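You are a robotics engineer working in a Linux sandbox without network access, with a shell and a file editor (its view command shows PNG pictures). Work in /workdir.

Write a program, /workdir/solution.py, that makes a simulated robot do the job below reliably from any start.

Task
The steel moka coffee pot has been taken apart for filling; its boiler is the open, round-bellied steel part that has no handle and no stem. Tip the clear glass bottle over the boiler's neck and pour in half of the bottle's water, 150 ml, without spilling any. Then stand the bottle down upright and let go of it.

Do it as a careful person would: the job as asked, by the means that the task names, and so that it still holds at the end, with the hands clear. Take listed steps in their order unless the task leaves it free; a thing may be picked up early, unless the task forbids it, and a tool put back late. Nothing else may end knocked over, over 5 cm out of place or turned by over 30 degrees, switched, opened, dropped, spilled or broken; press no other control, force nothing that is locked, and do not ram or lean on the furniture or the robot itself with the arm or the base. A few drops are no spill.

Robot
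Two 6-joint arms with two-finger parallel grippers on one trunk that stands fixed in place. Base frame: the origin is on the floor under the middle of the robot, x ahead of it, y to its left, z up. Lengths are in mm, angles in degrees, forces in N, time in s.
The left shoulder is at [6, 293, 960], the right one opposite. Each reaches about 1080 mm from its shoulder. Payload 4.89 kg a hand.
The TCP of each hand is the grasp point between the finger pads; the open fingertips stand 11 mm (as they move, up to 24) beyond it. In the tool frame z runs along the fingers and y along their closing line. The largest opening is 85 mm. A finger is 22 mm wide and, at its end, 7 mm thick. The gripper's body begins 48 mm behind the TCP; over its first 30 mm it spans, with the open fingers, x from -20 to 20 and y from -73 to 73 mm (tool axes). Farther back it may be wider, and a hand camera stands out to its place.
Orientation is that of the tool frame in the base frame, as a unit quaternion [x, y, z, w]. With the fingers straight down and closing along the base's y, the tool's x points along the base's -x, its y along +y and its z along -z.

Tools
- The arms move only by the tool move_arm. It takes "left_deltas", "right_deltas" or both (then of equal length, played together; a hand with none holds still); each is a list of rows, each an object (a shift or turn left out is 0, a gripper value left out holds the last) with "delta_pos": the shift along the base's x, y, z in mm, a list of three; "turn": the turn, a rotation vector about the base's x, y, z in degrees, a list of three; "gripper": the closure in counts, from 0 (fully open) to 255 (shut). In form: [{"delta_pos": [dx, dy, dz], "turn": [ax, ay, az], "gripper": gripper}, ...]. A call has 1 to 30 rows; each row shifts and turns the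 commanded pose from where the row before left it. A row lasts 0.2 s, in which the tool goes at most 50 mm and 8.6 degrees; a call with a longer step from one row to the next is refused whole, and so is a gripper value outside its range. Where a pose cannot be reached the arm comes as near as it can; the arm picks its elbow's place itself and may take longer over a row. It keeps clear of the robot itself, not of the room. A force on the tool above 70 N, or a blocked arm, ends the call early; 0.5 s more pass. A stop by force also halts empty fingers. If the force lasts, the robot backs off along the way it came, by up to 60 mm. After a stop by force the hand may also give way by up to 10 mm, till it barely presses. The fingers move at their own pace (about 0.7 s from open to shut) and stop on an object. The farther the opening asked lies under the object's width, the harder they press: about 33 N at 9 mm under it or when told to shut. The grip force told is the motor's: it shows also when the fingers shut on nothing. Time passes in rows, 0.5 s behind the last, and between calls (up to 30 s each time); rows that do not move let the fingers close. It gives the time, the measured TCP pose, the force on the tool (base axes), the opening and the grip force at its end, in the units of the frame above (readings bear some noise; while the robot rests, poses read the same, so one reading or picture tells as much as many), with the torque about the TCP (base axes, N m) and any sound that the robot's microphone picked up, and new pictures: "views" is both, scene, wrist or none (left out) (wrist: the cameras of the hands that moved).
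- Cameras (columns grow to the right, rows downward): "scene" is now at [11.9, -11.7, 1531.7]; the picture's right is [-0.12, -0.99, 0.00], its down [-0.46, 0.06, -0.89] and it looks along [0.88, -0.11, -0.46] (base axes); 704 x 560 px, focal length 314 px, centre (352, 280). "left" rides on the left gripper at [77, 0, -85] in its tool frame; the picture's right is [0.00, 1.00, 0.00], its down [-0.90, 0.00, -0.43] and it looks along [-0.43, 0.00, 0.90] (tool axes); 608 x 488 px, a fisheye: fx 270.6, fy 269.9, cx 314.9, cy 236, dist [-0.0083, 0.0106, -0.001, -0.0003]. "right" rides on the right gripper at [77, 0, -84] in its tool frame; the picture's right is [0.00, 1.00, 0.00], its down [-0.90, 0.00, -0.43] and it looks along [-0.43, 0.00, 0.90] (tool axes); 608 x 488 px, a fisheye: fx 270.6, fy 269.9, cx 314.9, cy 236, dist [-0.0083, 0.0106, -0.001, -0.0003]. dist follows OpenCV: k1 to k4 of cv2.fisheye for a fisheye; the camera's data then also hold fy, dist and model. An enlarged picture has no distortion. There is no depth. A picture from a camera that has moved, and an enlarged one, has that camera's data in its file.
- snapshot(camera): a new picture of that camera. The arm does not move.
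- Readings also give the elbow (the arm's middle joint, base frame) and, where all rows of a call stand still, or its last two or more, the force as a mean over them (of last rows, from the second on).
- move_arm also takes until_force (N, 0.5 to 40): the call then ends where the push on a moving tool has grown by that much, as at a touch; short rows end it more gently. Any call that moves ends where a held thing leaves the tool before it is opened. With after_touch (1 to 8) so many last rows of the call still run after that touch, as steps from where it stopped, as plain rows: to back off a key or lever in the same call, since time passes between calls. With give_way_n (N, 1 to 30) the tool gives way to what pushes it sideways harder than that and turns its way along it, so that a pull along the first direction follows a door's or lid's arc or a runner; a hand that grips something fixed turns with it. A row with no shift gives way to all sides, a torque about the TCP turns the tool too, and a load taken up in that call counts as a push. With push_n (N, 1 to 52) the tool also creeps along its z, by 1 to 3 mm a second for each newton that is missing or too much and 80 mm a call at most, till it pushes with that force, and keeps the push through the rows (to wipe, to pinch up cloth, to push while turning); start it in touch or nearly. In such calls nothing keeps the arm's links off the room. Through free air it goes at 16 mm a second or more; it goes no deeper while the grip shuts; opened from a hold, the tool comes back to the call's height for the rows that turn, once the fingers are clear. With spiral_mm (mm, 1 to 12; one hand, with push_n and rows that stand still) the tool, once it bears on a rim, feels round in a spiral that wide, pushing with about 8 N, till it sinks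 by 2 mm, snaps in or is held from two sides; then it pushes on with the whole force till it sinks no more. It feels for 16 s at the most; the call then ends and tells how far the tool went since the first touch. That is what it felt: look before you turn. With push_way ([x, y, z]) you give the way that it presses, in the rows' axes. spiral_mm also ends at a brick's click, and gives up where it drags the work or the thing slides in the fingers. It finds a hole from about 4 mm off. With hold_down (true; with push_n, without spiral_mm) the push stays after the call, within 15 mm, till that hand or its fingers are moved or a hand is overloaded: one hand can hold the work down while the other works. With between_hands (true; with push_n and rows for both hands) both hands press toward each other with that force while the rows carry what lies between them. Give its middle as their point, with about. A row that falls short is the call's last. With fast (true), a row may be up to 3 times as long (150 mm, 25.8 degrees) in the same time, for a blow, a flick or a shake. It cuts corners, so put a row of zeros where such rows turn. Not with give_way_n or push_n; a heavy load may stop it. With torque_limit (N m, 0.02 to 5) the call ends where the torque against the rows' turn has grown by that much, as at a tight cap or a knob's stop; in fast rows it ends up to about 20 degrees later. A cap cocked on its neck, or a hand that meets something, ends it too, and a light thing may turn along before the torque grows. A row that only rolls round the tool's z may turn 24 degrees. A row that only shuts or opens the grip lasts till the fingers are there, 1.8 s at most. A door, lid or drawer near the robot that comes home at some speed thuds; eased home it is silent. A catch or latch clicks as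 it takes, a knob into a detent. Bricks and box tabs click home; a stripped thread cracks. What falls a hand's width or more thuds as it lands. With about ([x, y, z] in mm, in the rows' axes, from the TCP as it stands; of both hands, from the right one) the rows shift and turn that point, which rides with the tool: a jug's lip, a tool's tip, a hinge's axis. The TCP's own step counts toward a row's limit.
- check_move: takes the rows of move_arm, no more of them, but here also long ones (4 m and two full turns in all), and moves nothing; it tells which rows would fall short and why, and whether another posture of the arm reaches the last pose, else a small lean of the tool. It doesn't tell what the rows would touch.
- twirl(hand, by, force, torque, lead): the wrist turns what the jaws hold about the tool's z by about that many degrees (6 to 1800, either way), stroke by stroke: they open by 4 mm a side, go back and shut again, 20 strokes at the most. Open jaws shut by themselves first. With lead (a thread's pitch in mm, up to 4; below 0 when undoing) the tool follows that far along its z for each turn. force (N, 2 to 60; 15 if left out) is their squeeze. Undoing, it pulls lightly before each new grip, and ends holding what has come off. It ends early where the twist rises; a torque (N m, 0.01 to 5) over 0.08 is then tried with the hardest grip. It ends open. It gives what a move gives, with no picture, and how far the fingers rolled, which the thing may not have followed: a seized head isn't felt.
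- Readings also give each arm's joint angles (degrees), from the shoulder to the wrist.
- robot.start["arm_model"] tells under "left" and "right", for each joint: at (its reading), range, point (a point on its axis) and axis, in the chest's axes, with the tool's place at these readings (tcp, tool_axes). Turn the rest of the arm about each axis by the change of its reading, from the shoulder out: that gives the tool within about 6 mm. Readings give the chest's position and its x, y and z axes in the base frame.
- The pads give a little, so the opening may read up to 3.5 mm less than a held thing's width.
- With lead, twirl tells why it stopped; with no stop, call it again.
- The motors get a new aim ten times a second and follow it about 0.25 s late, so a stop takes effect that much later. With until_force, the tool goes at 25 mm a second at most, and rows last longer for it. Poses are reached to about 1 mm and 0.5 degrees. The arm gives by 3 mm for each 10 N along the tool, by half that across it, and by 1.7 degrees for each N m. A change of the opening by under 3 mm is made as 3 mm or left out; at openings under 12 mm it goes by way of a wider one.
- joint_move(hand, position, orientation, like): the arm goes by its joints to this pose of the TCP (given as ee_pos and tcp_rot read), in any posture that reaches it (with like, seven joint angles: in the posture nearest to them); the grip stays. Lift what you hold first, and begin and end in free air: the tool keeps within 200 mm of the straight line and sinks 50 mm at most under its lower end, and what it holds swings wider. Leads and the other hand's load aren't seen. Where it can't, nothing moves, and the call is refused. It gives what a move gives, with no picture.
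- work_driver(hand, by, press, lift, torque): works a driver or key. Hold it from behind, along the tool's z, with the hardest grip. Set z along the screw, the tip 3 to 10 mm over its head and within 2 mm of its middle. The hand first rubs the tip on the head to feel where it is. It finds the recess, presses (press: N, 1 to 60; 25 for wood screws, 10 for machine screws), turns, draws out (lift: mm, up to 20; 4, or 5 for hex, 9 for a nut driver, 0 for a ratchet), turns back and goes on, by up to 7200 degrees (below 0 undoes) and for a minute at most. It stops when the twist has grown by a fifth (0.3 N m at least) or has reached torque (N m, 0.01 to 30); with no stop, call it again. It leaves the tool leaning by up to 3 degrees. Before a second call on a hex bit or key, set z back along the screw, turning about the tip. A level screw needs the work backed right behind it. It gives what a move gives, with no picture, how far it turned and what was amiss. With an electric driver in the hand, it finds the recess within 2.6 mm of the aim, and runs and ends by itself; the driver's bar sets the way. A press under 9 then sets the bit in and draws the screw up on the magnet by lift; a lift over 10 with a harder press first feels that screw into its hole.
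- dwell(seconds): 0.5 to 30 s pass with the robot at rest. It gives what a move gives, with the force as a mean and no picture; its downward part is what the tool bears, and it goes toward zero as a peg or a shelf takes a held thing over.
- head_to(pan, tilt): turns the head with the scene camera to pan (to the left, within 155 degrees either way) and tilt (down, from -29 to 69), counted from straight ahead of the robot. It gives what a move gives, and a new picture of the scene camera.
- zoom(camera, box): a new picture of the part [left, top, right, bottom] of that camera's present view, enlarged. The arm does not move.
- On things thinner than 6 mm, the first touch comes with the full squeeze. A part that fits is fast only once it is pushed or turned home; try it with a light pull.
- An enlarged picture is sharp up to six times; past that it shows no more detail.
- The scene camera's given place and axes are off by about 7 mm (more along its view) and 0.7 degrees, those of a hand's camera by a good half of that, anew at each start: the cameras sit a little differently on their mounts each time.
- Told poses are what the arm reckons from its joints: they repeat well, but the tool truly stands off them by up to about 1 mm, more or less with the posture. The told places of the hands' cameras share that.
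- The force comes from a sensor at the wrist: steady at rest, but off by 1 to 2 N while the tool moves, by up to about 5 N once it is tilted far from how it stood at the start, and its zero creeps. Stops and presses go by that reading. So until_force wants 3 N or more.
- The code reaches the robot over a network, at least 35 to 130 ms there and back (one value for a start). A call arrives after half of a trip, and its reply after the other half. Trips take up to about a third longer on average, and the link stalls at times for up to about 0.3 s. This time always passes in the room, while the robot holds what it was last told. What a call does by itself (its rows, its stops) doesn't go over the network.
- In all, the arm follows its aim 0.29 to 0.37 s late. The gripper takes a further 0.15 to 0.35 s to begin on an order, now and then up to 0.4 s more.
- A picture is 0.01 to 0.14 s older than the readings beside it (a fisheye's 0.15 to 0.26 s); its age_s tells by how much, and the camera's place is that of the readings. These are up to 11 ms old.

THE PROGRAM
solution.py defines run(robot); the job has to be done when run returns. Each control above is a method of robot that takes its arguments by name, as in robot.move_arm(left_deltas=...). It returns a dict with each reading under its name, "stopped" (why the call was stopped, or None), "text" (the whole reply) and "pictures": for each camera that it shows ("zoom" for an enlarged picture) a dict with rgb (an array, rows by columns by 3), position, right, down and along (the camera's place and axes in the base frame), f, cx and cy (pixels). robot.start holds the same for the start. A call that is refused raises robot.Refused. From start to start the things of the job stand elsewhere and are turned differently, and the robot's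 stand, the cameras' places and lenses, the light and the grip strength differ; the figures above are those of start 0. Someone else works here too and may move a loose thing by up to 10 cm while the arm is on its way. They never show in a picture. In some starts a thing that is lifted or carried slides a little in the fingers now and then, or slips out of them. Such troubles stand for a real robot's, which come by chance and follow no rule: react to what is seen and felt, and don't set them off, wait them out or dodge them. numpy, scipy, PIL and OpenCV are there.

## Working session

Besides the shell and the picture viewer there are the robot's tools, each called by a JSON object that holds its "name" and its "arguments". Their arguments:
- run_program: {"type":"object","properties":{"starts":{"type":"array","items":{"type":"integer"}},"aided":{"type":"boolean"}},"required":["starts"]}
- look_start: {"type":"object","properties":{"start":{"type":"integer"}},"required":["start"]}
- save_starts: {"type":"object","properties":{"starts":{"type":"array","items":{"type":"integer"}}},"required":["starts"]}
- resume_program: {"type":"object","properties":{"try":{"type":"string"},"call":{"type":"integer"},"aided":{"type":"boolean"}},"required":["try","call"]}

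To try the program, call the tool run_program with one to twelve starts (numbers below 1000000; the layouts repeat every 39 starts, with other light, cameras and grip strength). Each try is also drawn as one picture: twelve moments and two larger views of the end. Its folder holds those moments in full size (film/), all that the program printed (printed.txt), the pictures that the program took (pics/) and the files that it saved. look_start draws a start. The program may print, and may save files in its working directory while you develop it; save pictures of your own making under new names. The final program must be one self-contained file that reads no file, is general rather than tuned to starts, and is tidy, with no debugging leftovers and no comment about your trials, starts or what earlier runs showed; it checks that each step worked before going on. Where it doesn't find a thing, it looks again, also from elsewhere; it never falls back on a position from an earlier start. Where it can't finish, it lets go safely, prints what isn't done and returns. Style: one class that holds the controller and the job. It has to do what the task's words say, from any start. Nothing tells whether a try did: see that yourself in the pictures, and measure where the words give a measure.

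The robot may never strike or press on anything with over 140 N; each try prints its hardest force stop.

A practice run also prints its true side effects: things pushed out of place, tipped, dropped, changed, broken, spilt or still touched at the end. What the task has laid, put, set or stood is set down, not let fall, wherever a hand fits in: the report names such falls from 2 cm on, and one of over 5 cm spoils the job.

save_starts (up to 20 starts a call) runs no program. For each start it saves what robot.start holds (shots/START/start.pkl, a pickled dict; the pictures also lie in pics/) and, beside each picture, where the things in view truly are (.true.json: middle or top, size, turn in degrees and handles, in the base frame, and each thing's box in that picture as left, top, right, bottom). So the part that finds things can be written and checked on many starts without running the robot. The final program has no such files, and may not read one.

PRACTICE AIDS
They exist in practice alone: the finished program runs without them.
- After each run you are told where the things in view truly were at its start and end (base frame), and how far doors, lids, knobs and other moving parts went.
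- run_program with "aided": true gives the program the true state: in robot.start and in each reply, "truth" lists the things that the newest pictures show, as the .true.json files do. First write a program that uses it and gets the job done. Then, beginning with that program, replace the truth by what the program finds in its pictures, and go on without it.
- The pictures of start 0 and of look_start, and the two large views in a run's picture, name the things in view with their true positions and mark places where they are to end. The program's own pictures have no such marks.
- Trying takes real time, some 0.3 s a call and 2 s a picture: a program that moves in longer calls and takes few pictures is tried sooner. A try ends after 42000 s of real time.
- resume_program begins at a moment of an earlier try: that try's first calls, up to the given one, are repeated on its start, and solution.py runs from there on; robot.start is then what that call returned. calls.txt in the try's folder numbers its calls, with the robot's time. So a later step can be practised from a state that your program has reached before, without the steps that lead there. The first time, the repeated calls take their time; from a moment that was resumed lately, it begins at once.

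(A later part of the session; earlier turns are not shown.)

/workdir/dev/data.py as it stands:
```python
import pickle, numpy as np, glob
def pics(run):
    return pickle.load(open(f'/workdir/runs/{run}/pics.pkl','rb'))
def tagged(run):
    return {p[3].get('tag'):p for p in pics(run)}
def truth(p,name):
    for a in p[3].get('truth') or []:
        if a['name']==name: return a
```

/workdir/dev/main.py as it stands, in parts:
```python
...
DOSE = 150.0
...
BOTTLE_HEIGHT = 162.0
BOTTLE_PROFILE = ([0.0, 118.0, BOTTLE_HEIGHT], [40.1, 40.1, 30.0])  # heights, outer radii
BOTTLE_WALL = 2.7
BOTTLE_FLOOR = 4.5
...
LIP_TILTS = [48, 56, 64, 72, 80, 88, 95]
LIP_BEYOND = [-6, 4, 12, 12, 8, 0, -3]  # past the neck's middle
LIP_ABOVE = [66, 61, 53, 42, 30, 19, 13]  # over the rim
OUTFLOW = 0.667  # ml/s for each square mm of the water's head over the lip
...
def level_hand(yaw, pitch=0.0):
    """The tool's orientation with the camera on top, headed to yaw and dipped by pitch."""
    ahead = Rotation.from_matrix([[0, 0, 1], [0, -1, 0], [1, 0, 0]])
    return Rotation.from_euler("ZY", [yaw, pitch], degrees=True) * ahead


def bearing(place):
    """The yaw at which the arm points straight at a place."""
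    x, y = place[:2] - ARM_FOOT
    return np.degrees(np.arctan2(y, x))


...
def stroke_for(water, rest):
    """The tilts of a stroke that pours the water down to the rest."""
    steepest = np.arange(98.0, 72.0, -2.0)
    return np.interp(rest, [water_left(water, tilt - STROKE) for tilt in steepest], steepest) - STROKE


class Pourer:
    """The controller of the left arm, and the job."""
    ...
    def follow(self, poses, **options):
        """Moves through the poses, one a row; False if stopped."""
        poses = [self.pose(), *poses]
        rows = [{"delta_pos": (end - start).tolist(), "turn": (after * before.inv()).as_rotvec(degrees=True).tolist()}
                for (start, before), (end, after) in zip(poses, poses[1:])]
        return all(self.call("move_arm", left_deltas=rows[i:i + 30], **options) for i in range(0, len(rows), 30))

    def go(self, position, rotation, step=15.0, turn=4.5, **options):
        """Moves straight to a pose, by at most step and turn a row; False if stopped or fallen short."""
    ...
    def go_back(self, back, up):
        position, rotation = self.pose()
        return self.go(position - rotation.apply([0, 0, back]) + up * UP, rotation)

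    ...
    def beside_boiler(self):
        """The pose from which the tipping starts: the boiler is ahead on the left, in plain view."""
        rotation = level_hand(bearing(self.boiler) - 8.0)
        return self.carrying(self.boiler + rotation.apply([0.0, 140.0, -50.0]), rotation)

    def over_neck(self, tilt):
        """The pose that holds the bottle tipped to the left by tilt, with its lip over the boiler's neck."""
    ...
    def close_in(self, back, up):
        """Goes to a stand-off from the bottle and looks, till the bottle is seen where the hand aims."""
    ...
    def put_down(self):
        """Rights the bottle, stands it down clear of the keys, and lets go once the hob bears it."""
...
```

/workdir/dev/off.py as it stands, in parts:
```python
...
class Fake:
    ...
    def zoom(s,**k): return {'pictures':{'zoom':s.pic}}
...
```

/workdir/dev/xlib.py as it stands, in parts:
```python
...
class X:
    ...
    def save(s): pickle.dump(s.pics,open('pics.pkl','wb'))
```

View /workdir/runs/008_start15/film.png

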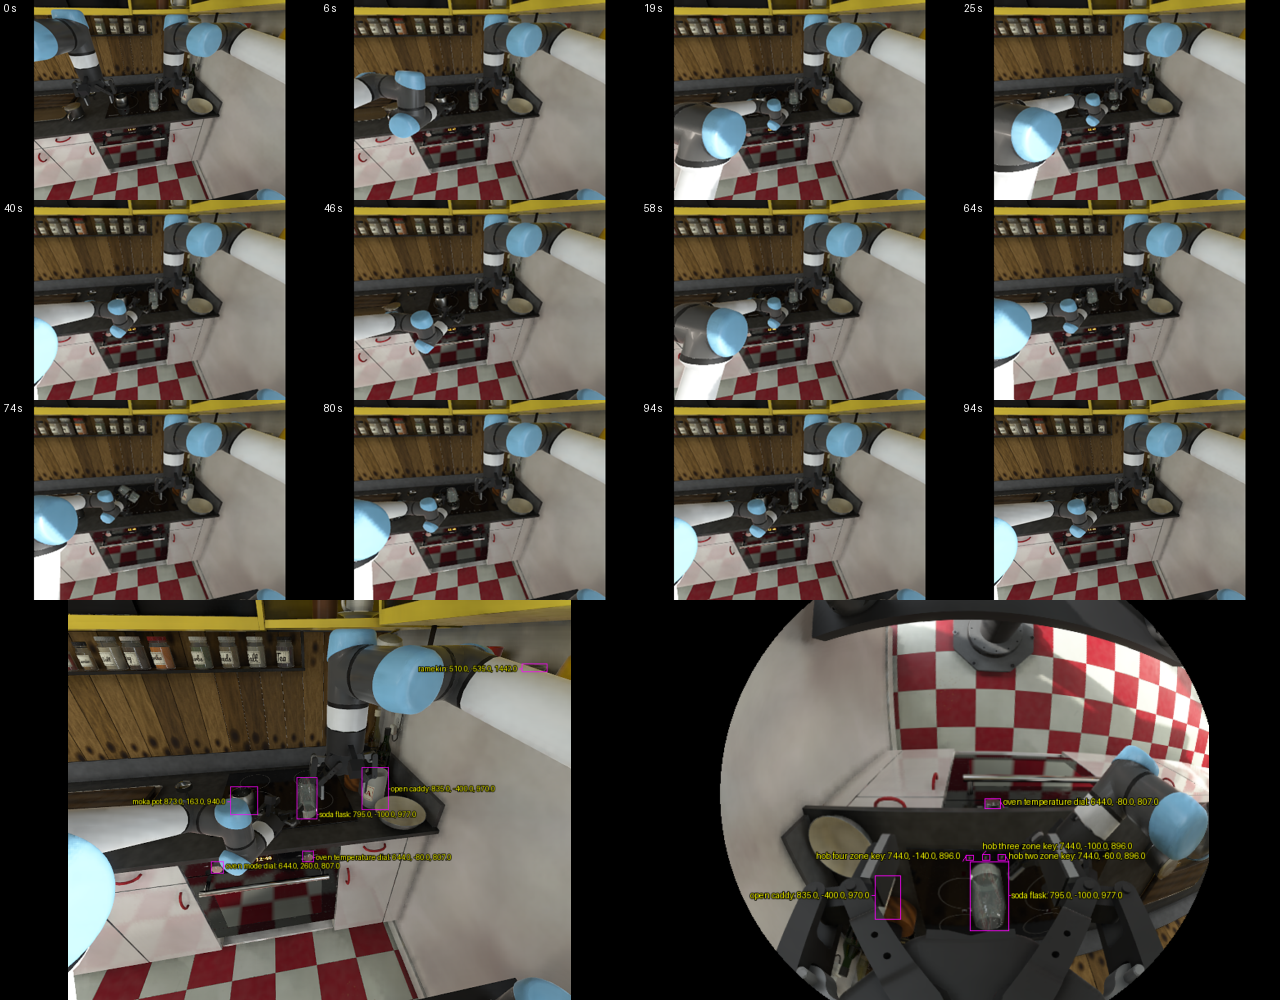

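```bash
cd /workdir/runs; for k in 16 17 18 19 20 21 22 23 24 25 26; do echo "== $k $(head -1 008_start$k/printed.txt)"; awk '/^> aim/{n++} n==2' 008_start$k/log.txt | head -9 | grep -v '^>' | cut -c1-120; done
```

```text
== 16 Done: poured 152 of 303 ml; the bottle stands upright.
    19 move_arm n13 t33.0 p[ 851.8  -83.6 1018.9] w77.7 f[ 4.1  6.1 -1.5] 
      fit held #8 [88.9 -0.1  1.  -0.6] 0.52 true [89.6 -0.7  1. ]
      fit neck #9 [903.7 -16.5 896.4] 0.57 err [-1.3 -1.5  0.4]
    22 move_arm n1 t34.9 p[ 853.2  -85.2 1019.7] w77.7 f[ 5.2  6.5 -1.6] 
    23 move_arm n12 t38.0 p[ 854.1  -85.7 1020.3] w77.7 f[ 5.   6.5 -0.1] 
      fit held #10 [88.8  0.1  1.6 -0.3] 0.51 true [89.8 -0.3  0.7]
    25 move_arm n13 t42.0 p[ 779.9 -101.5 1009.4] w77.7 f[5.5 6.7 0.1] 
== 17 Done: poured 146 of 303 ml; the bottle stands upright.
    19 move_arm n13 t34.7 p[ 921.     9.6 1017.9] w75.9 f[ 2.  -3.4 -3.9] 
      fit held #8 [85.1 -0.6 -0.6 -1.8] 0.57 true [85.5 -0.5  2.4]
      fit neck #9 [959.8  82.2 895.5] 0.55 err [-1.2 -1.8 -0.5]
    22 move_arm n1 t36.5 p[ 921.1    9.8 1025.2] w75.9 f[ 2.  -3.6 -4. ] 
    23 move_arm n12 t39.6 p[ 921.2    8.8 1025.4] w75.9 f[ 2.1 -3.3 -2. ] 
      fit held #10 [84.8 -0.2 -0.4 -1.8] 0.56 true [86.3 -0.4  1.8]
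    25 move_arm n13 t43.7 p[ 849.3  -17.1 1012.6] w75.9 f[ 2.4 -3.5 -2.4] 
== 18 Done: poured 153 of 303 ml; the bottle stands upright.
    19 move_arm n13 t33.4 p[ 907.3   35.5 1018. ] w76.0 f[-4.  -0.3 -5.3] 
      fit held #8 [89.2 -0.4  1.4 -0.6] 0.55 true [89.6  0.2  1.7]
      fit neck #9 [947.8 109.8 895.2] 0.61 err [-1.2 -0.2 -0.8]
    22 move_arm n1 t35.3 p[ 907.7   33.7 1018.7] w76.0 f[-3.9 -0.1 -5.4] 
    23 move_arm n12 t38.4 p[ 906.9   33.4 1019.2] w76.0 f[-3.6 -0.7 -3.3] 
      fit held #10 [84.4 -1.3 -0.6 -1.8] 0.52 true [85.1 -0.6  1.5]
    25 move_arm n13 t42.5 p[ 839.     7.7 1012.3] w76.0 f[-3.2 -0.2 -4.2] 
== 19 Done: poured 163 of 302 ml; the bottle stands upright.
    19 move_arm n13 t33.4 p[ 851.4    6.1 1019.5] w79.2 f[ 0.   2.7 -5.2] 
      fit held #8 [90.1 -2.2  1.2 -1.2] 0.47 true [88.8 -1.   2.4]
      fit neck #9 [898.3  76.8 895.5] 0.57 err [-1.7 -0.2 -0.5]
    22 move_arm n1 t35.3 p[ 853.9    2.6 1018.7] w79.2 f[ 0.3  2.6 -5.2] 
    23 move_arm n12 t38.4 p[ 854.3    2.5 1018.2] w79.2 f[ 0.1  2.5 -3.1] 
      fit held #10 [89.5 -1.9  2.2 -0.3] 0.47 true [88.7 -0.6  2.6]
    25 move_arm n13 t42.4 p[ 782.1  -18.2 1007.9] w79.2 f[ 0.3  3.  -3.1] 
== 20 Done: poured 143 of 303 ml; the bottle stands upright.
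    19 move_arm n13 t33.7 p[ 891.5   70.4 1016.9] w75.9 f[ 1.4  7.5 -3.4] 
      fit held #8 [90.  -1.   1.  -0.6] 0.57 true [90.8 -0.3  2.1]
      fit neck #9 [927.4 145.8 894.3] 0.61 err [-1.6 -0.2 -1.7]
    22 move_arm n1 t35.7 p[ 888.3   68.  1016.6] w75.9 f[ 1.7  7.6 -3.2] 
    23 move_arm n12 t38.8 p[ 889.5   68.2 1018. ] w75.9 f[ 2.1  7.6 -1.6] 
      fit held #10 [90.1 -0.9  1.4 -0.6] 0.56 true [90.8 -0.6  2.1]
    25 move_arm n13 t42.9 p[ 820.9   42.1 1005.8] w75.9 f[ 1.9  7.7 -1.6] 
== 21 Done: poured 152 of 303 ml; the bottle stands upright.
    19 move_arm n13 t32.8 p[ 938.9  -91.4 1017.8] w77.0 f[-1.1 -0.9 -4. ] 
      fit held #8 [89.3 -1.   2.2 -0.6] 0.48 true [87.3  0.8  2.9]
      fit neck #9 [985.6 -22.5 894.9] 0.59 err [-0.4  1.5 -1.1]
    22 move_arm n1 t34.6 p[ 936.3  -93.8 1018.1] w77.0 f[-1.  -1.  -3.4] 
    23 move_arm n12 t37.8 p[ 936.   -92.6 1018.3] w76.0 f[-1.  -1.3 -2.3] 
      fit held #10 [89.  -0.6  1.  -0.6] 0.50 true [87.2  1.5  1.9]
    25 move_arm n13 t41.7 p[ 866.7 -110.7 1008.3] w76.0 f[-1.5 -1.  -2.2] 
== 22 Done: poured 152 of 304 ml; the bottle stands upright.
    19 move_arm n13 t32.0 p[ 776.4   47.2 1017.6] w75.9 f[-0.2 -3.1 -4.8] 
      fit held #8 [89.2 -0.8  1.8 -0.3] 0.51 true [90.2  0.3  3.4]
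      fit neck #9 [819.7 119.1 894. ] 0.54 err [-1.3  0.1 -2. ]
    22 move_arm n1 t33.9 p[ 775.9   45.1 1018. ] w75.9 f[-0.3 -2.6 -4.7] 
    23 move_arm n12 t37.0 p[ 775.5   45.1 1017.7] w75.9 f[ 0.6 -2.5 -3. ] 
      fit held #10 [89.3 -0.8  2.  -0.3] 0.50 true [90.2  0.2  3.2]
    25 move_arm n13 t40.9 p[ 705.    23.  1005.5] w75.9 f[ 0.3 -2.4 -3.6] 
== 23 Done: poured 144 of 302 ml; the bottle stands upright.
    19 move_arm n13 t32.2 p[ 927.4  -37.4 1015.5] w76.8 f[-0.9  2.5 -6. ] 
      fit held #8 [89.  -0.1  3.   0.3] 0.56 true [91.3  0.9  2.9]
      fit neck #9 [970.9  33.3 893.1] 0.58 err [-1.1 -1.7 -2.9]
    22 move_arm n1 t34.1 p[ 923.8  -38.  1017.1] w76.8 f[-0.4  2.3 -6.4] 
    23 move_arm n12 t37.1 p[ 923.3  -39.2 1016.3] w76.8 f[-0.1  1.9 -4.8] 
      fit held #10 [89.4 -0.2  3.   0. ] 0.56 true [91.3  1.2  3.1]
    25 move_arm n13 t41.1 p[ 853.4  -60.3 1006.4] w76.8 f[-0.3  2.5 -4.8] 
== 24 Done: poured 145 of 304 ml; the bottle stands upright.
    19 move_arm n13 t34.6 p[ 890.5  -20.5 1017. ] w77.6 f[-0.2  1.3 -9.2] 
      fit held #8 [88.8 -0.3  1.2 -0.6] 0.56 true [90.8 -0.6  1.4]
      fit neck #9 [931.9  50.4 894.3] 0.53 err [-1.1 -1.6 -1.7]
    22 move_arm n1 t36.5 p[ 886.6  -22.7 1018. ] w77.6 f[ 0.3  1.6 -9.9] 
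    23 move_arm n12 t39.7 p[ 887.5  -22.4 1019.1] w77.6 f[ 0.3  1.5 -8.7] 
      fit held #10 [88.8 -0.5  1.2 -0.6] 0.55 true [90.6 -0.5  1.4]
    25 move_arm n13 t43.7 p[ 815.2  -43.6 1006.8] w77.6 f[-0.1  1.6 -7.9] 
== 25 Done: poured 145 of 303 ml; the bottle stands upright.
    19 move_arm n13 t31.9 p[ 825.8   71.1 1021.5] w76.0 f[ 1.4 -2.5 -4.2] 
      fit held #8 [85.6  0.1 -1.  -2.4] 0.55 true [85.7 -0.2  1.5]
      fit neck #9 [866.8 145.2 895.2] 0.45 err [ 1.8 -0.8 -0.8]
    22 move_arm n1 t33.7 p[ 830.2   70.2 1024.1] w76.0 f[ 0.9 -1.6 -4.3] 
    23 move_arm n12 t36.8 p[ 830.5   70.6 1024.6] w76.0 f[ 1.3 -2.6 -2.4] 
      fit held #10 [85.6  0.2 -1.4 -2.4] 0.55 true [86.2 -0.6  1.6]
    25 move_arm n13 t40.8 p[ 759.4   42.5 1011. ] w76.0 f[ 1.7 -2.4 -3. ] 
== 26 Done: poured 153 of 303 ml; the bottle stands upright.
    19 move_arm n13 t31.3 p[ 836.   -24.5 1018.6] w77.2 f[-1.4  0.6 -1.5] 
      fit held #8 [88.6 -0.6  2.6  0.3] 0.52 true [89.3 -0.2  2.6]
      fit neck #9 [880.3  46.5 895.2] 0.59 err [-0.7 -1.5 -0.8]
    22 move_arm n1 t33.2 p[ 831.5  -24.6 1019.2] w77.2 f[-1.3  0.5 -1.3] 
    23 move_arm n12 t36.5 p[ 832.7  -23.9 1019.2] w77.2 f[-0.7  1.   1.3] 
      fit held #10 [89.1 -0.8  2.6  0.3] 0.52 true [89.3 -1.   2.7]
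    25 move_arm n13 t40.5 p[ 761.2  -43.3 1007.8] w77.2 f[-1.   0.7  0.6] 
```

```bash
cd /workdir/runs; awk '/^> put_down/{n++} n==1' 008_start25/log.txt | cut -c1-150; cat /workdir/dev/e5.py | head -30
```

```text
> put_down
      fit held #10 [85.6  0.2 -1.4 -2.4] 0.55 true [86.2 -0.6  1.6]
    25 move_arm n13 t40.8 p[ 759.4   42.5 1011. ] w76.0 f[ 1.7 -2.4 -3. ] 
      fit held #11 [82.   0.7 -3.2 -3.6] 0.51 true [83.  -0.2  1.7]
    27 move_arm n1 t42.3 p[ 759.7   42.6 1014.8] w76.0 f[ 1.7 -2.1 -2.2] 
    28 move_arm n11 t45.2 p[ 804.7 -102.6 1014.8] w76.0 f[ 1.5 -1.6 -3.2] 
      fit held #12 [82.   0.5 -3.2 -3.6] 0.48 true [82.2 -0.4  1.3]
    30 move_arm n17 t49.6 p[ 804.8 -103.3  977.5] w76.0 f[ 0.8 -2.1 -1.8] stopped in row 16 (left hand): the force on the tool changed by as much as w
> let_go
    31 move_arm n1 t50.9 p[ 804.8 -103.3  977.7] w85.3 f[ 1.1 -1.5  0.6] 
    32 move_arm n5 t52.6 p[743.4 -62.9 977.2] w85.3 f[ 2.1 -1.9  0.3] 
> close_in
    33 move_arm n1 t53.5 p[738.9 -60.5 968.3] w85.3 f[ 2.1 -2.   0.6] 
      fit fingers #13 [-4.7  0.6  8.7] 0.50 
      fit standing #13 [ 808.6 -106.8  894. ] 0.49 err [-2.4  1.2 -2. ] water 175
< close_in False
    35 move_arm n7 t56.5 p[ 688.9  -27.5 1038.4] w85.3 f[ 2.  -2.3  0.2] 
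> survey
    36 move_arm n7 t58.6 p[ 539.5   80.7 1149.2] w85.3 f[ 1.7 -3.   1.9] 
      fit fingers #14 [-5.1  0.5  8.2] 0.50 
      fit standing #14 [ 810.4 -105.   895.6] 0.76 err [-0.6  3.  -0.4] water 158
      fit boiler #14 [870.4 148.2 892.8] 0.66 err [ 5.4  2.2 -3.2]
    38 move_arm n8 t62.5 p[ 486.8   96.8 1241.4] w85.3 f[ 1.5 -2.2  0.5] 
VAR={
 'A':dict(prof=[56,64,72,80,88,88,88,88,88,80,72,64,56],fast=False,fw=([56,64,72,80,88,95],[-6,0,-1,-2,-3,-3]),lz=([56,64,72,82,95],[50,38,32,23,15])),
 'B':dict(prof=[56,64,72,80,88,88,88,88,88,80,72,64,56],fast=False,fw=([56,64,72,80,88,95],[4,12,12,8,0,-3]),lz=([56,64,72,80,88,95],[58,50,41,30,19,13])),
 'C':dict(prof=[56,64,76,88,88,88,88,88,88,72,56],fast=True,fw=([56,64,72,80,88,95],[0,6,6,3,0,-3]),lz=([56,64,72,80,88,95],[54,44,36,27,19,13])),
 'D':dict(prof=[56,64,72,80,88,93,93,85,77,69,61,56],fast=False,fw=([56,64,72,80,88,95],[0,6,6,3,-3,-6]),lz=([56,64,72,80,88,95],[54,44,36,27,18,12]))}
def run(robot):
    x=X(robot); h='left'
    def tr(name,o=None):
        o=o or x.last
        for a in o.get('truth',[]):
            if a['name']==name: return a
    def w(tag,s=1):
        o=x.call('dwell',seconds=s); print('#',tag,o['time_s'],o[h+'_mean force'][2],o[h+'_grip_width'],o[h+'_grip_force']); return o
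    def tag(t): x.pics[-1][3]['tag']=t
    def inhand(o,t_):
        tag(t_)
        t=tr('soda flask',o); p,r=x.pose(h)
        if t is None: print(t_,'no truth'); return None
        c=r.inv().apply(np.array(t['centre'])-p); print('#',t_,o['time_s'],'inhand',c,t['tilt'],t['yaw'],o.get(h+'_grip_width'),'boiler',(tr('moka pot',o) or {}).get('centre')); return c
    def zoom(box,t_): x.call('zoom',camera=h,box=box); tag(t_)
    b=np.array(x.truth('soda flask')['centre']); m=np.array(x.truth('moka pot')['centre'])
    name=PICK[int(m[0]),int(m[1])]; V=VAR[name]; print('# variant',name)
    o=x.call('joint_move',hand=h,position=[520,130,1150],orientation=tool(-15,15).as_quat().tolist(),like=[14,-8,0,110,10,-85,0])
    o=x.go(h,[540,80,1150],tool(-18,22),views='wrist'); tag('survey')
    zoom([110,20,520,330],'survey_z')
    zoom([150,250,480,400],'fingers_z')
    b=np.array(tr('soda flask',o)['centre']); print('# survey',b,tr('moka pot',o)['centre'])
    yaw=np.degrees(np.arctan2(b[1]-420,b[0]-60))+2
    Rg=tool(yaw,0); d=Rg.apply([0,0,1]); zg=969
    for back,up,st in((150,40,40),(75,0,25)):
```

```bash
cd /workdir/dev; ls ../runs/008_start15/film; python - <<'EOF'
from data import *
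from PIL import Image
import cv2
P=pics('008_start15'); Q=pics('008_start25')
a=[P[i][2]['rgb'] for i in(17,18,19,20)]+[Q[13][2]['rgb']]
a=[cv2.resize(x,(int(x.shape[1]*480/x.shape[0]),480)) for x in a]
Image.fromarray(np.concatenate(a,1)).save('/tmp/v/a.png')
from scipy.spatial.transform import Rotation as R
for k in range(15,27):
    P=pics('008_start%d'%k); o=[]
    for p in P:
        r=R.from_quat(p[3]['left_tcp_rot']); t=np.degrees(np.arccos(r.apply([1,0,0])[2]))
        if t>40: o.append((p[0],round(t,2),round(np.degrees(np.arcsin(r.apply([0,0,1])[2])),2),(truth(p,'soda flask') or {}).get('tilt')))
    print(k,open('/workdir/runs/008_start%d/printed.txt'%k).readline()[:26],o[1:])
EOF
```

```text
00_0s.png
01_6s.png
02_19s.png
03_25s.png
04_40s.png
05_46s.png
06_58s.png
07_64s.png
08_74s.png
09_80s.png
10_94s.png
11_94s.png
15 Done: poured 143 of 305 ml [(45, np.float64(56.25), np.float64(0.15), 56), (48, np.float64(55.73), np.float64(-0.15), 56)]
16 Done: poured 152 of 303 ml [(21, np.float64(56.66), np.float64(-0.32), 57), (24, np.float64(56.12), np.float64(-0.07), 56)]
17 Done: poured 146 of 303 ml [(21, np.float64(56.26), np.float64(-0.26), 56), (24, np.float64(56.33), np.float64(-0.08), 56)]
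18 Done: poured 153 of 303 ml [(21, np.float64(56.13), np.float64(0.09), 56), (24, np.float64(56.51), np.float64(-0.07), 57)]
19 Done: poured 163 of 302 ml [(21, np.float64(56.47), np.float64(-0.01), 57), (24, np.float64(56.51), np.float64(0.02), 57)]
20 Done: poured 143 of 303 ml [(21, np.float64(56.53), np.float64(-0.08), 57), (24, np.float64(56.06), np.float64(0.18), 56)]
21 Done: poured 152 of 303 ml [(21, np.float64(56.26), np.float64(-0.2), 57), (24, np.float64(56.55), np.float64(0.2), 56)]
22 Done: poured 152 of 304 ml [(21, np.float64(55.88), np.float64(-0.18), 56), (24, np.float64(56.19), np.float64(0.06), 56)]
23 Done: poured 144 of 302 ml [(21, np.float64(56.19), np.float64(-0.06), 56), (24, np.float64(56.46), np.float64(-0.1), 56)]
24 Done: poured 145 of 304 ml [(21, np.float64(55.94), np.float64(0.02), 56), (24, np.float64(56.47), np.float64(-0.12), 56)]
25 Done: poured 145 of 303 ml [(21, np.float64(55.99), np.float64(-0.1), 56), (24, np.float64(55.84), np.float64(0.05), 56)]
26 Done: poured 153 of 303 ml [(21, np.float64(56.32), np.float64(0.07), 56), (24, np.float64(56.27), np.float64(0.11), 56)]<stdin>:12: RuntimeWarning: invalid value encountered in arccos
```

View /tmp/v/a.png

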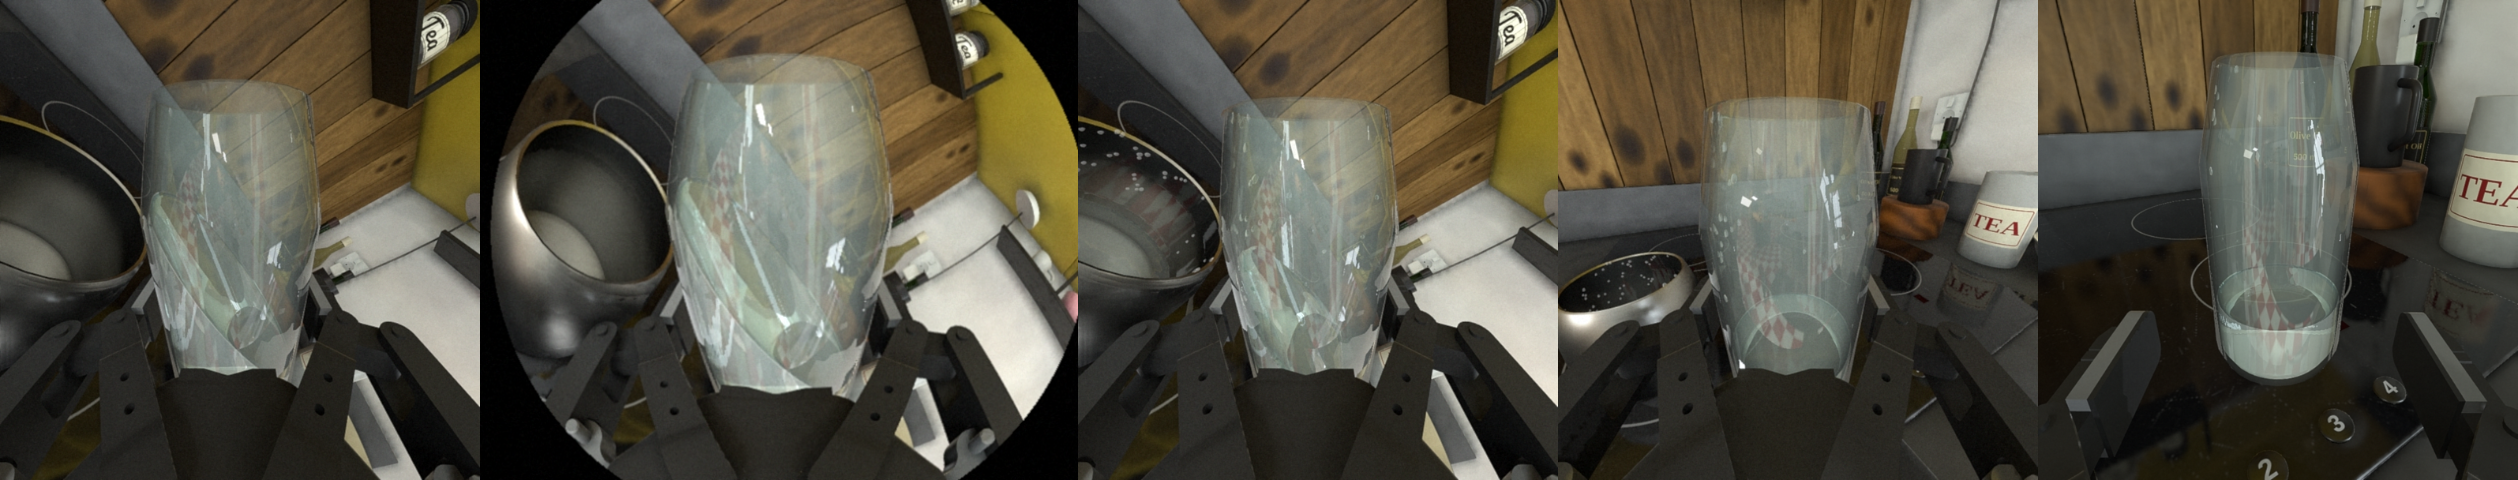

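```bash
cd /workdir/runs; for k in 3 4 5 6 7 8 9 10 11 12 13 14; do echo "$k $(grep variant 007_start$k/printed.txt) $(grep -E '^# (tilt|poured)' 007_start$k/printed.txt | cut -c1-60 | tr '\n' ' ') $(grep -iv '^#' 007_start$k/printed.txt | grep -v STOPPED | head -2)"; done; tail -3 008_start15/printed.txt; ls 008_start15/pics | head -50; sed -n 30,80p ../dev/e5.py; head -c 1500 ../dev/e4.py
```

```text
3 # variant D # tilt 27.0 inhand [7.38 1.35 1.49] 56 174.0 76.0 boiler [94 # poured 30.9 inhand [7.1  1.37 1.37] 56 174.0 76.0 boiler [  
4 # variant A # tilt 28.2 inhand [6.13 1.67 3.33] 56 173.0 76.0 boiler [87 # poured 32.6 inhand [6.93 1.23 2.85] 56 173.0 76.0 boiler [  
5 # variant B # tilt 26.0 inhand [8.92 0.37 2.83] 56 167.0 76.8 boiler [84 # poured 30.1 inhand [8.3  0.16 2.64] 56 167.0 76.8 boiler [  
6 # variant C # tilt 27.2 inhand [6.64 0.09 1.8 ] 56 173.0 76.0 boiler [86 # poured 30.9 inhand [7.77 0.33 1.47] 56 173.0 76.0 boiler [  
7 # variant D # tilt 27.6 inhand [ 7.94 -0.13  2.32] 56 178.0 76.8 boiler  # poured 31.5 inhand [7.68 0.21 2.53] 56 178.0 76.8 boiler [  
8 # variant A # tilt 28.2 inhand [7.59 0.39 3.06] 56 176.0 76.0 boiler [95 # poured 32.6 inhand [7.67 0.53 3.17] 57 176.0 76.0 boiler [  
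9 # variant B # tilt 28.0 inhand [8.53 0.01 2.81] 56 176.0 76.8 boiler [89 # poured 32.3 inhand [ 8.85 -0.45  3.05] 56 176.0 76.8 boile  
10 # variant C # tilt 27.1 inhand [ 8.87 -0.03  2.96] 55 171.0 76.9 boiler  # poured 31.0 inhand [ 1.3  -0.16  1.98] 56 171.0 76.0 boile  
11 # variant D # tilt 28.0 inhand [ 7.31 -0.14  2.2 ] 56 -124.0 79.5 boiler # poured 32.2 inhand [7.5  0.41 2.09] 56 -124.0 79.5 boiler   
12 # variant A # tilt 28.9 inhand [-23.02  -1.63   9.18] 56 174.0 77.5 boil # poured 33.2 inhand [-23.21  -2.06   9.06] 56 174.0 77.5 bo  
13 # variant B # tilt 26.6 inhand [ 8.61 -0.02  2.91] 56 62.0 79.5 boiler [ # poured 31.1 inhand [6.15 0.07 1.96] 56 67.0 79.5 boiler [9  
14 # variant C # tilt 27.9 inhand [ 8.67 -1.03  2.05] 56 167.0 76.3 boiler  # poured 32.1 inhand [ 8.62 -1.1   2.59] 56 167.0 76.3 boile  
Done: poured 143 of 305 ml; the bottle stands upright.
rounds 2 fails []
000_left.json
000_left.png
000_right.json
000_right.png
000_scene.json
000_scene.png
004_zoom.json
004_zoom.png
006_zoom.json
006_zoom.png
009_zoom.json
009_zoom.png
011_zoom.json
011_zoom.png
015_zoom.json
015_zoom.png
018_zoom.json
018_zoom.png
019_zoom.json
019_zoom.png
023_zoom.json
023_zoom.png
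029_zoom.json
029_zoom.png
033_zoom.json
033_zoom.png
036_zoom.json
036_zoom.png
038_zoom.json
038_zoom.png
041_zoom.json
041_zoom.png
044_zoom.json
044_zoom.png
048_zoom.json
048_zoom.png
051_zoom.json
051_zoom.png
052_left.json
052_left.png
055_zoom.json
055_zoom.png
056_left.json
056_left.png
060_zoom.json
060_zoom.png
062_zoom.json
062_zoom.png
066_zoom.json
066_zoom.png
    for back,up,st in((150,40,40),(75,0,25)):
        for k in range(3):
            g=np.array([b[0],b[1],zg])
            o=x.go(h,g-back*d+[0,0,up],Rg,step=st,views='wrist'); tag('near%d'%back)
            zoom([160,70,470,390],'near%d_z'%back)
            b2=np.array(tr('soda flask',o)['centre']); print('# approach',o['time_s'],b2-b,(tr('moka pot',o) or {}).get('centre')); e=np.linalg.norm(b2-b); b=b2
            if e<3: break
    g=np.array([b[0],b[1],zg])
    o=x.go(h,g-2*d,Rg,step=10,views='wrist'); inhand(o,'open')
    w('empty')
    o=x.call('move_arm',**{h+'_deltas':[{'gripper':255}]},views='wrist'); inhand(o,'shut')
    zoom([150,25,480,450],'shut_z')
    o=x.go(h,g-2*d+[0,0,45],Rg,step=8,views='wrist'); c=inhand(o,'lifted')
    w('lifted')
    home=g-2*d+[0,0,45]
    if tr('moka pot',o): m=np.array(tr('moka pot',o)['centre'])
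    yaw=np.degrees(np.arctan2(m[1]-420,m[0]-60))-8; Rp=tool(yaw,0); d=Rp.apply([0,0,1]); n=np.array([-d[1],d[0],0])
    look=np.array([m[0],m[1],1015])-60*d-150*n
    o=x.go(h,look,Rp,step=15,ang=3,views='wrist'); c=inhand(o,'look')
    zoom([150,25,480,450],'look_z'); zoom([20,150,240,370],'look_bz')
    if tr('moka pot',o): m=np.array(tr('moka pot',o)['centre'])
    def pose(th):
        if th<56: lipz=np.interp(th,[0,30,56],[121,101,V['lz'][1][0]]); fw=np.interp(th,[0,30,56],[-100,-50,V['fw'][1][0]])
        else: lipz=np.interp(th,*V['lz']); fw=np.interp(th,*V['fw'])
        Rt=R.from_rotvec(-d*np.radians(th))*Rp
        lip=np.array([m[0],m[1],984+lipz])+fw*n
        return lip-Rt.apply(c+[81,-29,0]),Rt
    def path(ths,**k):
        p,r=x.pose(h); rows=[]
        for th in ths:
            p2,r2=pose(th); rows.append({'delta_pos':(p2-p).tolist(),'turn':(r2*r.inv()).as_rotvec(degrees=True).tolist()}); p,r=p2,r2
        return x.call('move_arm',left_deltas=rows,**k)
    x.go(h,*pose(0),step=15,ang=3)
    o=path(np.linspace(0,56,13)[1:],views='wrist'); c=inhand(o,'tilt')
    zoom([150,25,480,450],'tilt_z'); zoom([10,60,250,340],'tilt_bz')
    if tr('moka pot',o): m=np.array(tr('moka pot',o)['centre'])
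    o=x.go(h,*pose(56)); t0=o['time_s']
    o=path(V['prof'][1:],fast=V['fast'],views='wrist'); print('# pour took',o['time_s']-t0,o[h+'_joint angles']); inhand(o,'poured')
    path(np.linspace(56,0,13)[1:])
    o=x.go(h,look,Rp,step=15,ang=3,views='wrist'); c=inhand(o,'after')
    w('after')
    zoom([150,25,480,450],'after_z')
    x.go(h,home+[42,0,0],Rg,step=15,ang=3)
    o=x.go(h,home+[42,0,-55],Rg,step=4,until_force=3)
    o=x.call('move_arm',**{h+'_deltas':[{'gripper':0}]})
    p,_=x.pose(h); o=x.go(h,p-73*Rg.apply([0,0,1]),step=15,views='wrist'); tag('end')
    zoom([160,70,470,390],'end_z')
    o=x.go(h,np.array([m[0],m[1],1130])-110*d-60*n,tool(yaw,25),views='wrist'); tag('hob')
    zoom([170,100,460,330],'hob_z')
    x.save()
def run(robot):
    x=X(robot); h='left'
    def w(tag,s=1):
        o=x.call('dwell',seconds=s); print(tag,o['time_s'],o[h+'_mean force'],o[h+'_joint angles'][-1]); return o
    m=np.array([951,45,940.]); c=np.array([7.5,0,2])
    yaw=np.degrees(np.arctan2(m[1]-420,m[0]-60))-8; Rp=tool(yaw,0); d=Rp.apply([0,0,1]); n=np.array([-d[1],d[0],0])
    def pose(th):
        lipz=np.interp(th,[0,30,55,65,72,82,95],[1105,1085,1035,1022,1016,1007,999])+DZ; back=np.interp(th,[0,30,55,65,85],[85,45,8,B1,B2])
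        Rt=R.from_rotvec(-d*np.radians(th))*Rp
        lip=np.array([m[0],m[1],lipz])-back*n
        return lip-Rt.apply(c+[81,-29,0]),Rt
    def path(ths,**k):
        p,r=pose(ths[0]); rows=[]
        for th in ths[1:]:
            p2,r2=pose(th); rows.append({'delta_pos':(p2-p).tolist(),'turn':(r2*r.inv()).as_rotvec(degrees=True).tolist()}); p,r=p2,r2
        return x.call('move_arm',left_deltas=rows,**k)
    x.go(h,*pose(PROFILE[0]))
    w('before')
    o=path(PROFILE,views='wrist',fast=FAST); print(o['time_s'])
    w('after')
    path(list(np.linspace(PROFILE[-1],0,12)))
    o=x.call('dwell',seconds=1)
    x.call('zoom',camera=h,box=[150,40,480,450])
    x.call('snapshot',camera=h)
    x.save()
```

```bash
cd /workdir/runs/008_start15/film; python - <<'EOF'
from PIL import Image
import numpy as np
a=[Image.open(f).convert('RGB') for f in('08_74s.png','09_80s.png','11_94s.png')]
print(a[0].size)
w,h=a[0].size
o=[x.crop((int(w*.25),int(h*.35),int(w*.6),int(h*.7))).resize((740,590),Image.LANCZOS) for x in a]
Image.fromarray(np.hstack(o)).save('/tmp/v/b.png')
EOF
```

```text
(640, 400)
```

View /tmp/v/b.png

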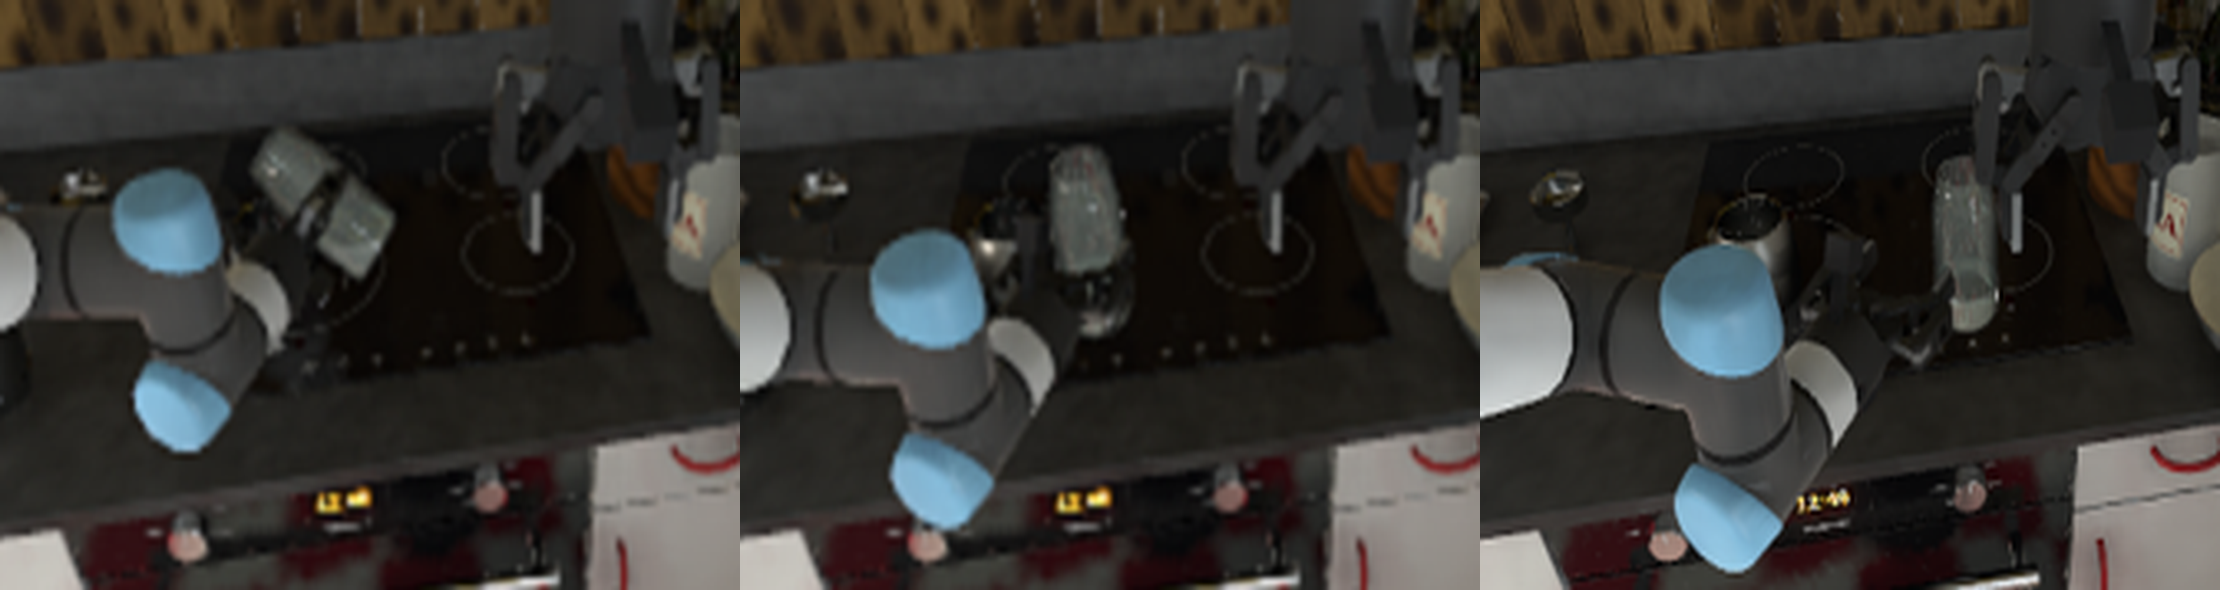

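```bash
cd /workdir/dev; sed -n 42,49p ../runs/008_start15/calls.txt; cat > x15.py <<'EOF'


np.set_printoptions(precision=1, suppress=True, linewidth=220)
def run(robot):
    P = Pourer(robot)
    P.boiler = np.array([873.1, 162.0, 894.9]); P.mouth = np.array([90.2, 0, 2.6]); P.camera_shift = np.array([-0.6, 3.8, -3.0]); P.camera_mark = .53
    P.water, P.first_water, P.bottle, P.keys_x = 304.4, 305.4, np.array([795.4, -99.9, 894.0]), 738.0
    tilts = stroke_for(P.water, P.first_water - DOSE)
    poses = []
    for i, t in enumerate(tilts[1:]):
        p, r = P.over_neck(t)
        poses.append((p + P.beside_boiler()[1].apply([0, -EXTRA[i], 0]), r))
    P.follow(poses)
    P.go(*P.beside_boiler(), step=25, turn=8)
    if LOOK:
        P.put_down()
        P.close_in(75, 0); print("water", P.water)
        P.go_back(60, 70)
        rot = level_hand(bearing(P.boiler), 40)
        P.go(P.boiler + [0, 0, 60] + rot.apply([-60, 0, -170]), rot, step=30, turn=7)
        robot.zoom(camera="left", box=[190, 20, 440, 270])
EOF
(cat main.py x15.py; echo "EXTRA=[0]*12; LOOK=True") > ../solution.py
```

```text
42 64.8 s snapshot
43 69.1 s move_arm
44 69.2 s zoom
45 70.0 s snapshot
46 71.0 s move_arm
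47 74.2 s move_arm
48 74.3 s zoom
49 78.3 s move_arm
```

{"name": "resume_program", "arguments": {"try": "008_start15", "call": 46, "aided": true}}

```text
start 15: the program ran to its end; ended at 95 s after 14 calls; force stops 0; side effects: none; picture: runs/009_start15/film.png
truly, at the start (base frame, mm): soda flask middle [780.0, -100.0, 977.0], turned 180.0 degrees; moka pot middle [873.0, 163.0, 940.0], turned 106.0 degrees; hob two zone key middle [744.0, -60.0, 896.0], slid to -0.0 (shut 0.0, open 2.0); ramekin middle [510.0, -535.0, 1442.0], turned 180.0 degrees
truly, at the end (base frame, mm): soda flask middle [795.0, -99.0, 977.0], turned -178.0 degrees; moka pot middle [873.0, 163.0, 940.0], turned 106.0 degrees; hob power key middle [744.0, 120.0, 896.0], slid to -0.0 (shut 0.0, open 2.0); hob minus key middle [744.0, 80.0, 896.0], slid to -0.0 (shut 0.0, open 2.0); hob plus key middle [744.0, 40.0, 896.0], slid to -0.0 (shut 0.0, open 2.0); oven mode dial middle [644.0, 260.0, 807.0], turned to 0.0 degrees (shut 0.0, open 270.0); hob one zone key middle [744.0, -20.0, 896.0], slid to -0.0 (shut 0.0, open 2.0); moka pot lid middle [780.0, 491.0, 992.0], turned to -0.0 degrees (shut 0.0, open 105.0); moka pot top middle [756.0, 490.0, 939.0], turned 180.0 degrees; hob two zone key middle [744.0, -60.0, 896.0], slid to -0.0 (shut 0.0, open 2.0); hob three zone key middle [744.0, -100.0, 896.0], slid to -0.0 (shut 0.0, open 2.0); moka coffee basket middle [1000.0, 430.0, 930.0], turned 180.0 degrees; oven temperature dial middle [644.0, -80.0, 807.0], turned to 0.0 degrees (shut 0.0, open 260.0); hob four zone key middle [744.0, -140.0, 896.0], slid to -0.0 (shut 0.0, open 2.0); ramekin middle [510.0, -535.0, 1442.0], turned 180.0 degrees
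truly, parts that move: hob two zone key slides from 0 (shut) to 2 (open) mm: -0 at the start, -0 to -0 on the way, -0 at the end; hob power key slides from 0 (shut) to 2 (open) mm: -0 at the start, -0 to -0 on the way, -0 at the end; hob plus key slides from 0 (shut) to 2 (open) mm: -0 at the start, -0 to -0 on the way, -0 at the end; hob one zone key slides from 0 (shut) to 2 (open) mm: -0 at the start, -0 to -0 on the way, -0 at the end; oven mode dial turns from 0 (shut) to 270 (open) degrees: 0 at the start, 0 to 0 on the way, 0 at the end; oven temperature dial turns from 0 (shut) to 260 (open) degrees: 0 at the start, 0 to 0 on the way, 0 at the end; narrow drawer slides from 0 (shut) to 405 (open) mm: 0 at the start, 0 to 0 on the way, 0 at the end; moka pot lid turns from 0 (shut) to 105 (open) degrees: -0 at the start, -0 to -0 on the way, -0 at the end
water 161.49177964997077
```

```bash
ls /workdir/runs | tail -3; ls /workdir/runs/009*/pics | tail
```

```text
008_start25
008_start26
009_start15
062_zoom.json
062_zoom.png
066_zoom.json
066_zoom.png
072_zoom.json
072_zoom.png
076_zoom.json
076_zoom.png
```

View /workdir/runs/009_start15/pics/076_zoom.png

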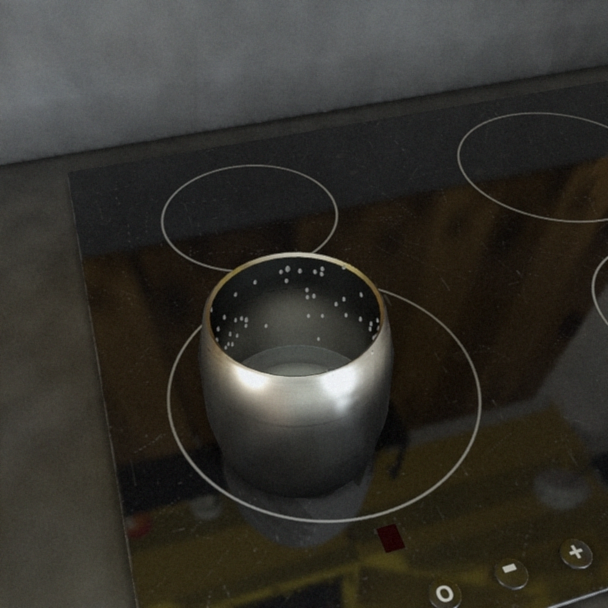

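```bash
cd /workdir/dev; cat > model.py <<'EOF'
from main import *
def trace(water,tilts):
    heights = np.arange(BOTTLE_FLOOR, BOTTLE_HEIGHT); radii = np.interp(heights, *BOTTLE_PROFILE) - BOTTLE_WALL; heads = np.arange(50.0); out=[]
    for tilt in np.radians(np.interp(np.arange(0, len(tilts) - 1, 0.1), range(len(tilts)), tilts)):
        depths = ((BOTTLE_HEIGHT - heights) * np.cos(tilt) + heads[:, None]) / np.sin(tilt)
        cos = np.clip((radii[-1] - depths) / radii, -1.0, 1.0)
        volumes = (radii ** 2 * (np.arccos(cos) - cos * np.sqrt(1.0 - cos ** 2))).sum(1) / 1000
        h=np.interp(water, volumes, heads); water -= .02 * OUTFLOW * h ** 2; out.append((np.degrees(tilt),h,OUTFLOW*h*h,water))
    return np.array(out)
if __name__=='__main__':
    T=trace(303,stroke_for(303,153))
    for i,(t,h,q,w) in enumerate(T):
        if i%5==0:
            fw=np.interp(t,LIP_TILTS,LIP_BEYOND); up=np.interp(t,LIP_TILTS,LIP_ABOVE)
            print('row %.1f tilt %.1f head %.1f q %.0f left %.0f | lip %.1f above %.0f shoulder %.1f throw %.1f'%(i/10,t,h,q,w,fw,up,fw-45.1*np.cos(np.radians(102.9-t)),fw+np.sqrt(9810*h*2/3*1.5)*np.sqrt(2*up/9810)))
EOF
python model.py
```

```text
row 0.0 tilt 56.3 head 0.0 q 0 left 303 | lip 4.3 above 61 shoulder -26.7 throw 4.3
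row 0.5 tilt 60.3 head 0.0 q 0 left 303 | lip 8.3 above 57 shoulder -24.9 throw 8.3
row 1.0 tilt 64.3 head 0.0 q 0 left 303 | lip 12.0 above 53 shoulder -23.3 throw 12.0
row 1.5 tilt 68.3 head 0.0 q 0 left 303 | lip 12.0 above 47 shoulder -25.1 throw 12.0
row 2.0 tilt 72.3 head 0.0 q 0 left 303 | lip 11.8 above 41 shoulder -27.0 throw 11.8
row 2.5 tilt 76.3 head 5.4 q 20 left 302 | lip 9.8 above 35 shoulder -30.5 throw 29.5
row 3.0 tilt 80.3 head 11.1 q 82 left 297 | lip 7.7 above 30 shoulder -34.0 throw 33.3
row 3.5 tilt 84.3 head 16.0 q 171 left 283 | lip 3.7 above 24 shoulder -39.1 throw 31.4
row 4.0 tilt 88.3 head 20.0 q 266 left 261 | lip -0.1 above 19 shoulder -43.8 throw 27.2
row 4.5 tilt 88.3 head 17.8 q 211 left 237 | lip -0.1 above 19 shoulder -43.8 throw 25.7
row 5.0 tilt 88.3 head 16.0 q 172 left 219 | lip -0.1 above 19 shoulder -43.8 throw 24.4
row 5.5 tilt 88.3 head 14.6 q 142 left 203 | lip -0.1 above 19 shoulder -43.8 throw 23.2
row 6.0 tilt 88.3 head 13.4 q 119 left 191 | lip -0.1 above 19 shoulder -43.8 throw 22.2
row 6.5 tilt 88.3 head 12.3 q 101 left 180 | lip -0.1 above 19 shoulder -43.8 throw 21.3
row 7.0 tilt 88.3 head 11.4 q 87 left 171 | lip -0.1 above 19 shoulder -43.8 throw 20.5
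row 7.5 tilt 88.3 head 10.6 q 75 left 163 | lip -0.1 above 19 shoulder -43.8 throw 19.8
row 8.0 tilt 88.3 head 9.9 q 66 left 156 | lip -0.1 above 19 shoulder -43.8 throw 19.1
row 8.5 tilt 84.3 head 3.6 q 9 left 153 | lip 3.7 above 24 shoulder -39.1 throw 16.8
row 9.0 tilt 80.3 head 0.0 q 0 left 153 | lip 7.7 above 30 shoulder -34.0 throw 7.7
row 9.5 tilt 76.3 head 0.0 q 0 left 153 | lip 9.8 above 35 shoulder -30.5 throw 9.8
row 10.0 tilt 72.3 head 0.0 q 0 left 153 | lip 11.8 above 41 shoulder -27.0 throw 11.8
row 10.5 tilt 68.3 head 0.0 q 0 left 153 | lip 12.0 above 47 shoulder -25.1 throw 12.0
row 11.0 tilt 64.3 head 0.0 q 0 left 153 | lip 12.0 above 53 shoulder -23.3 throw 12.0
row 11.5 tilt 60.3 head 0.0 q 0 left 153 | lip 8.3 above 57 shoulder -24.9 throw 8.3
```

```bash
cd /workdir/dev; (cat main.py x15.py; echo "EXTRA=[0,0,0,0,-2,-4,-6,-8,-8,-8,-4,0]; LOOK=False") > ../solution.py
```

```text
(no output)
```

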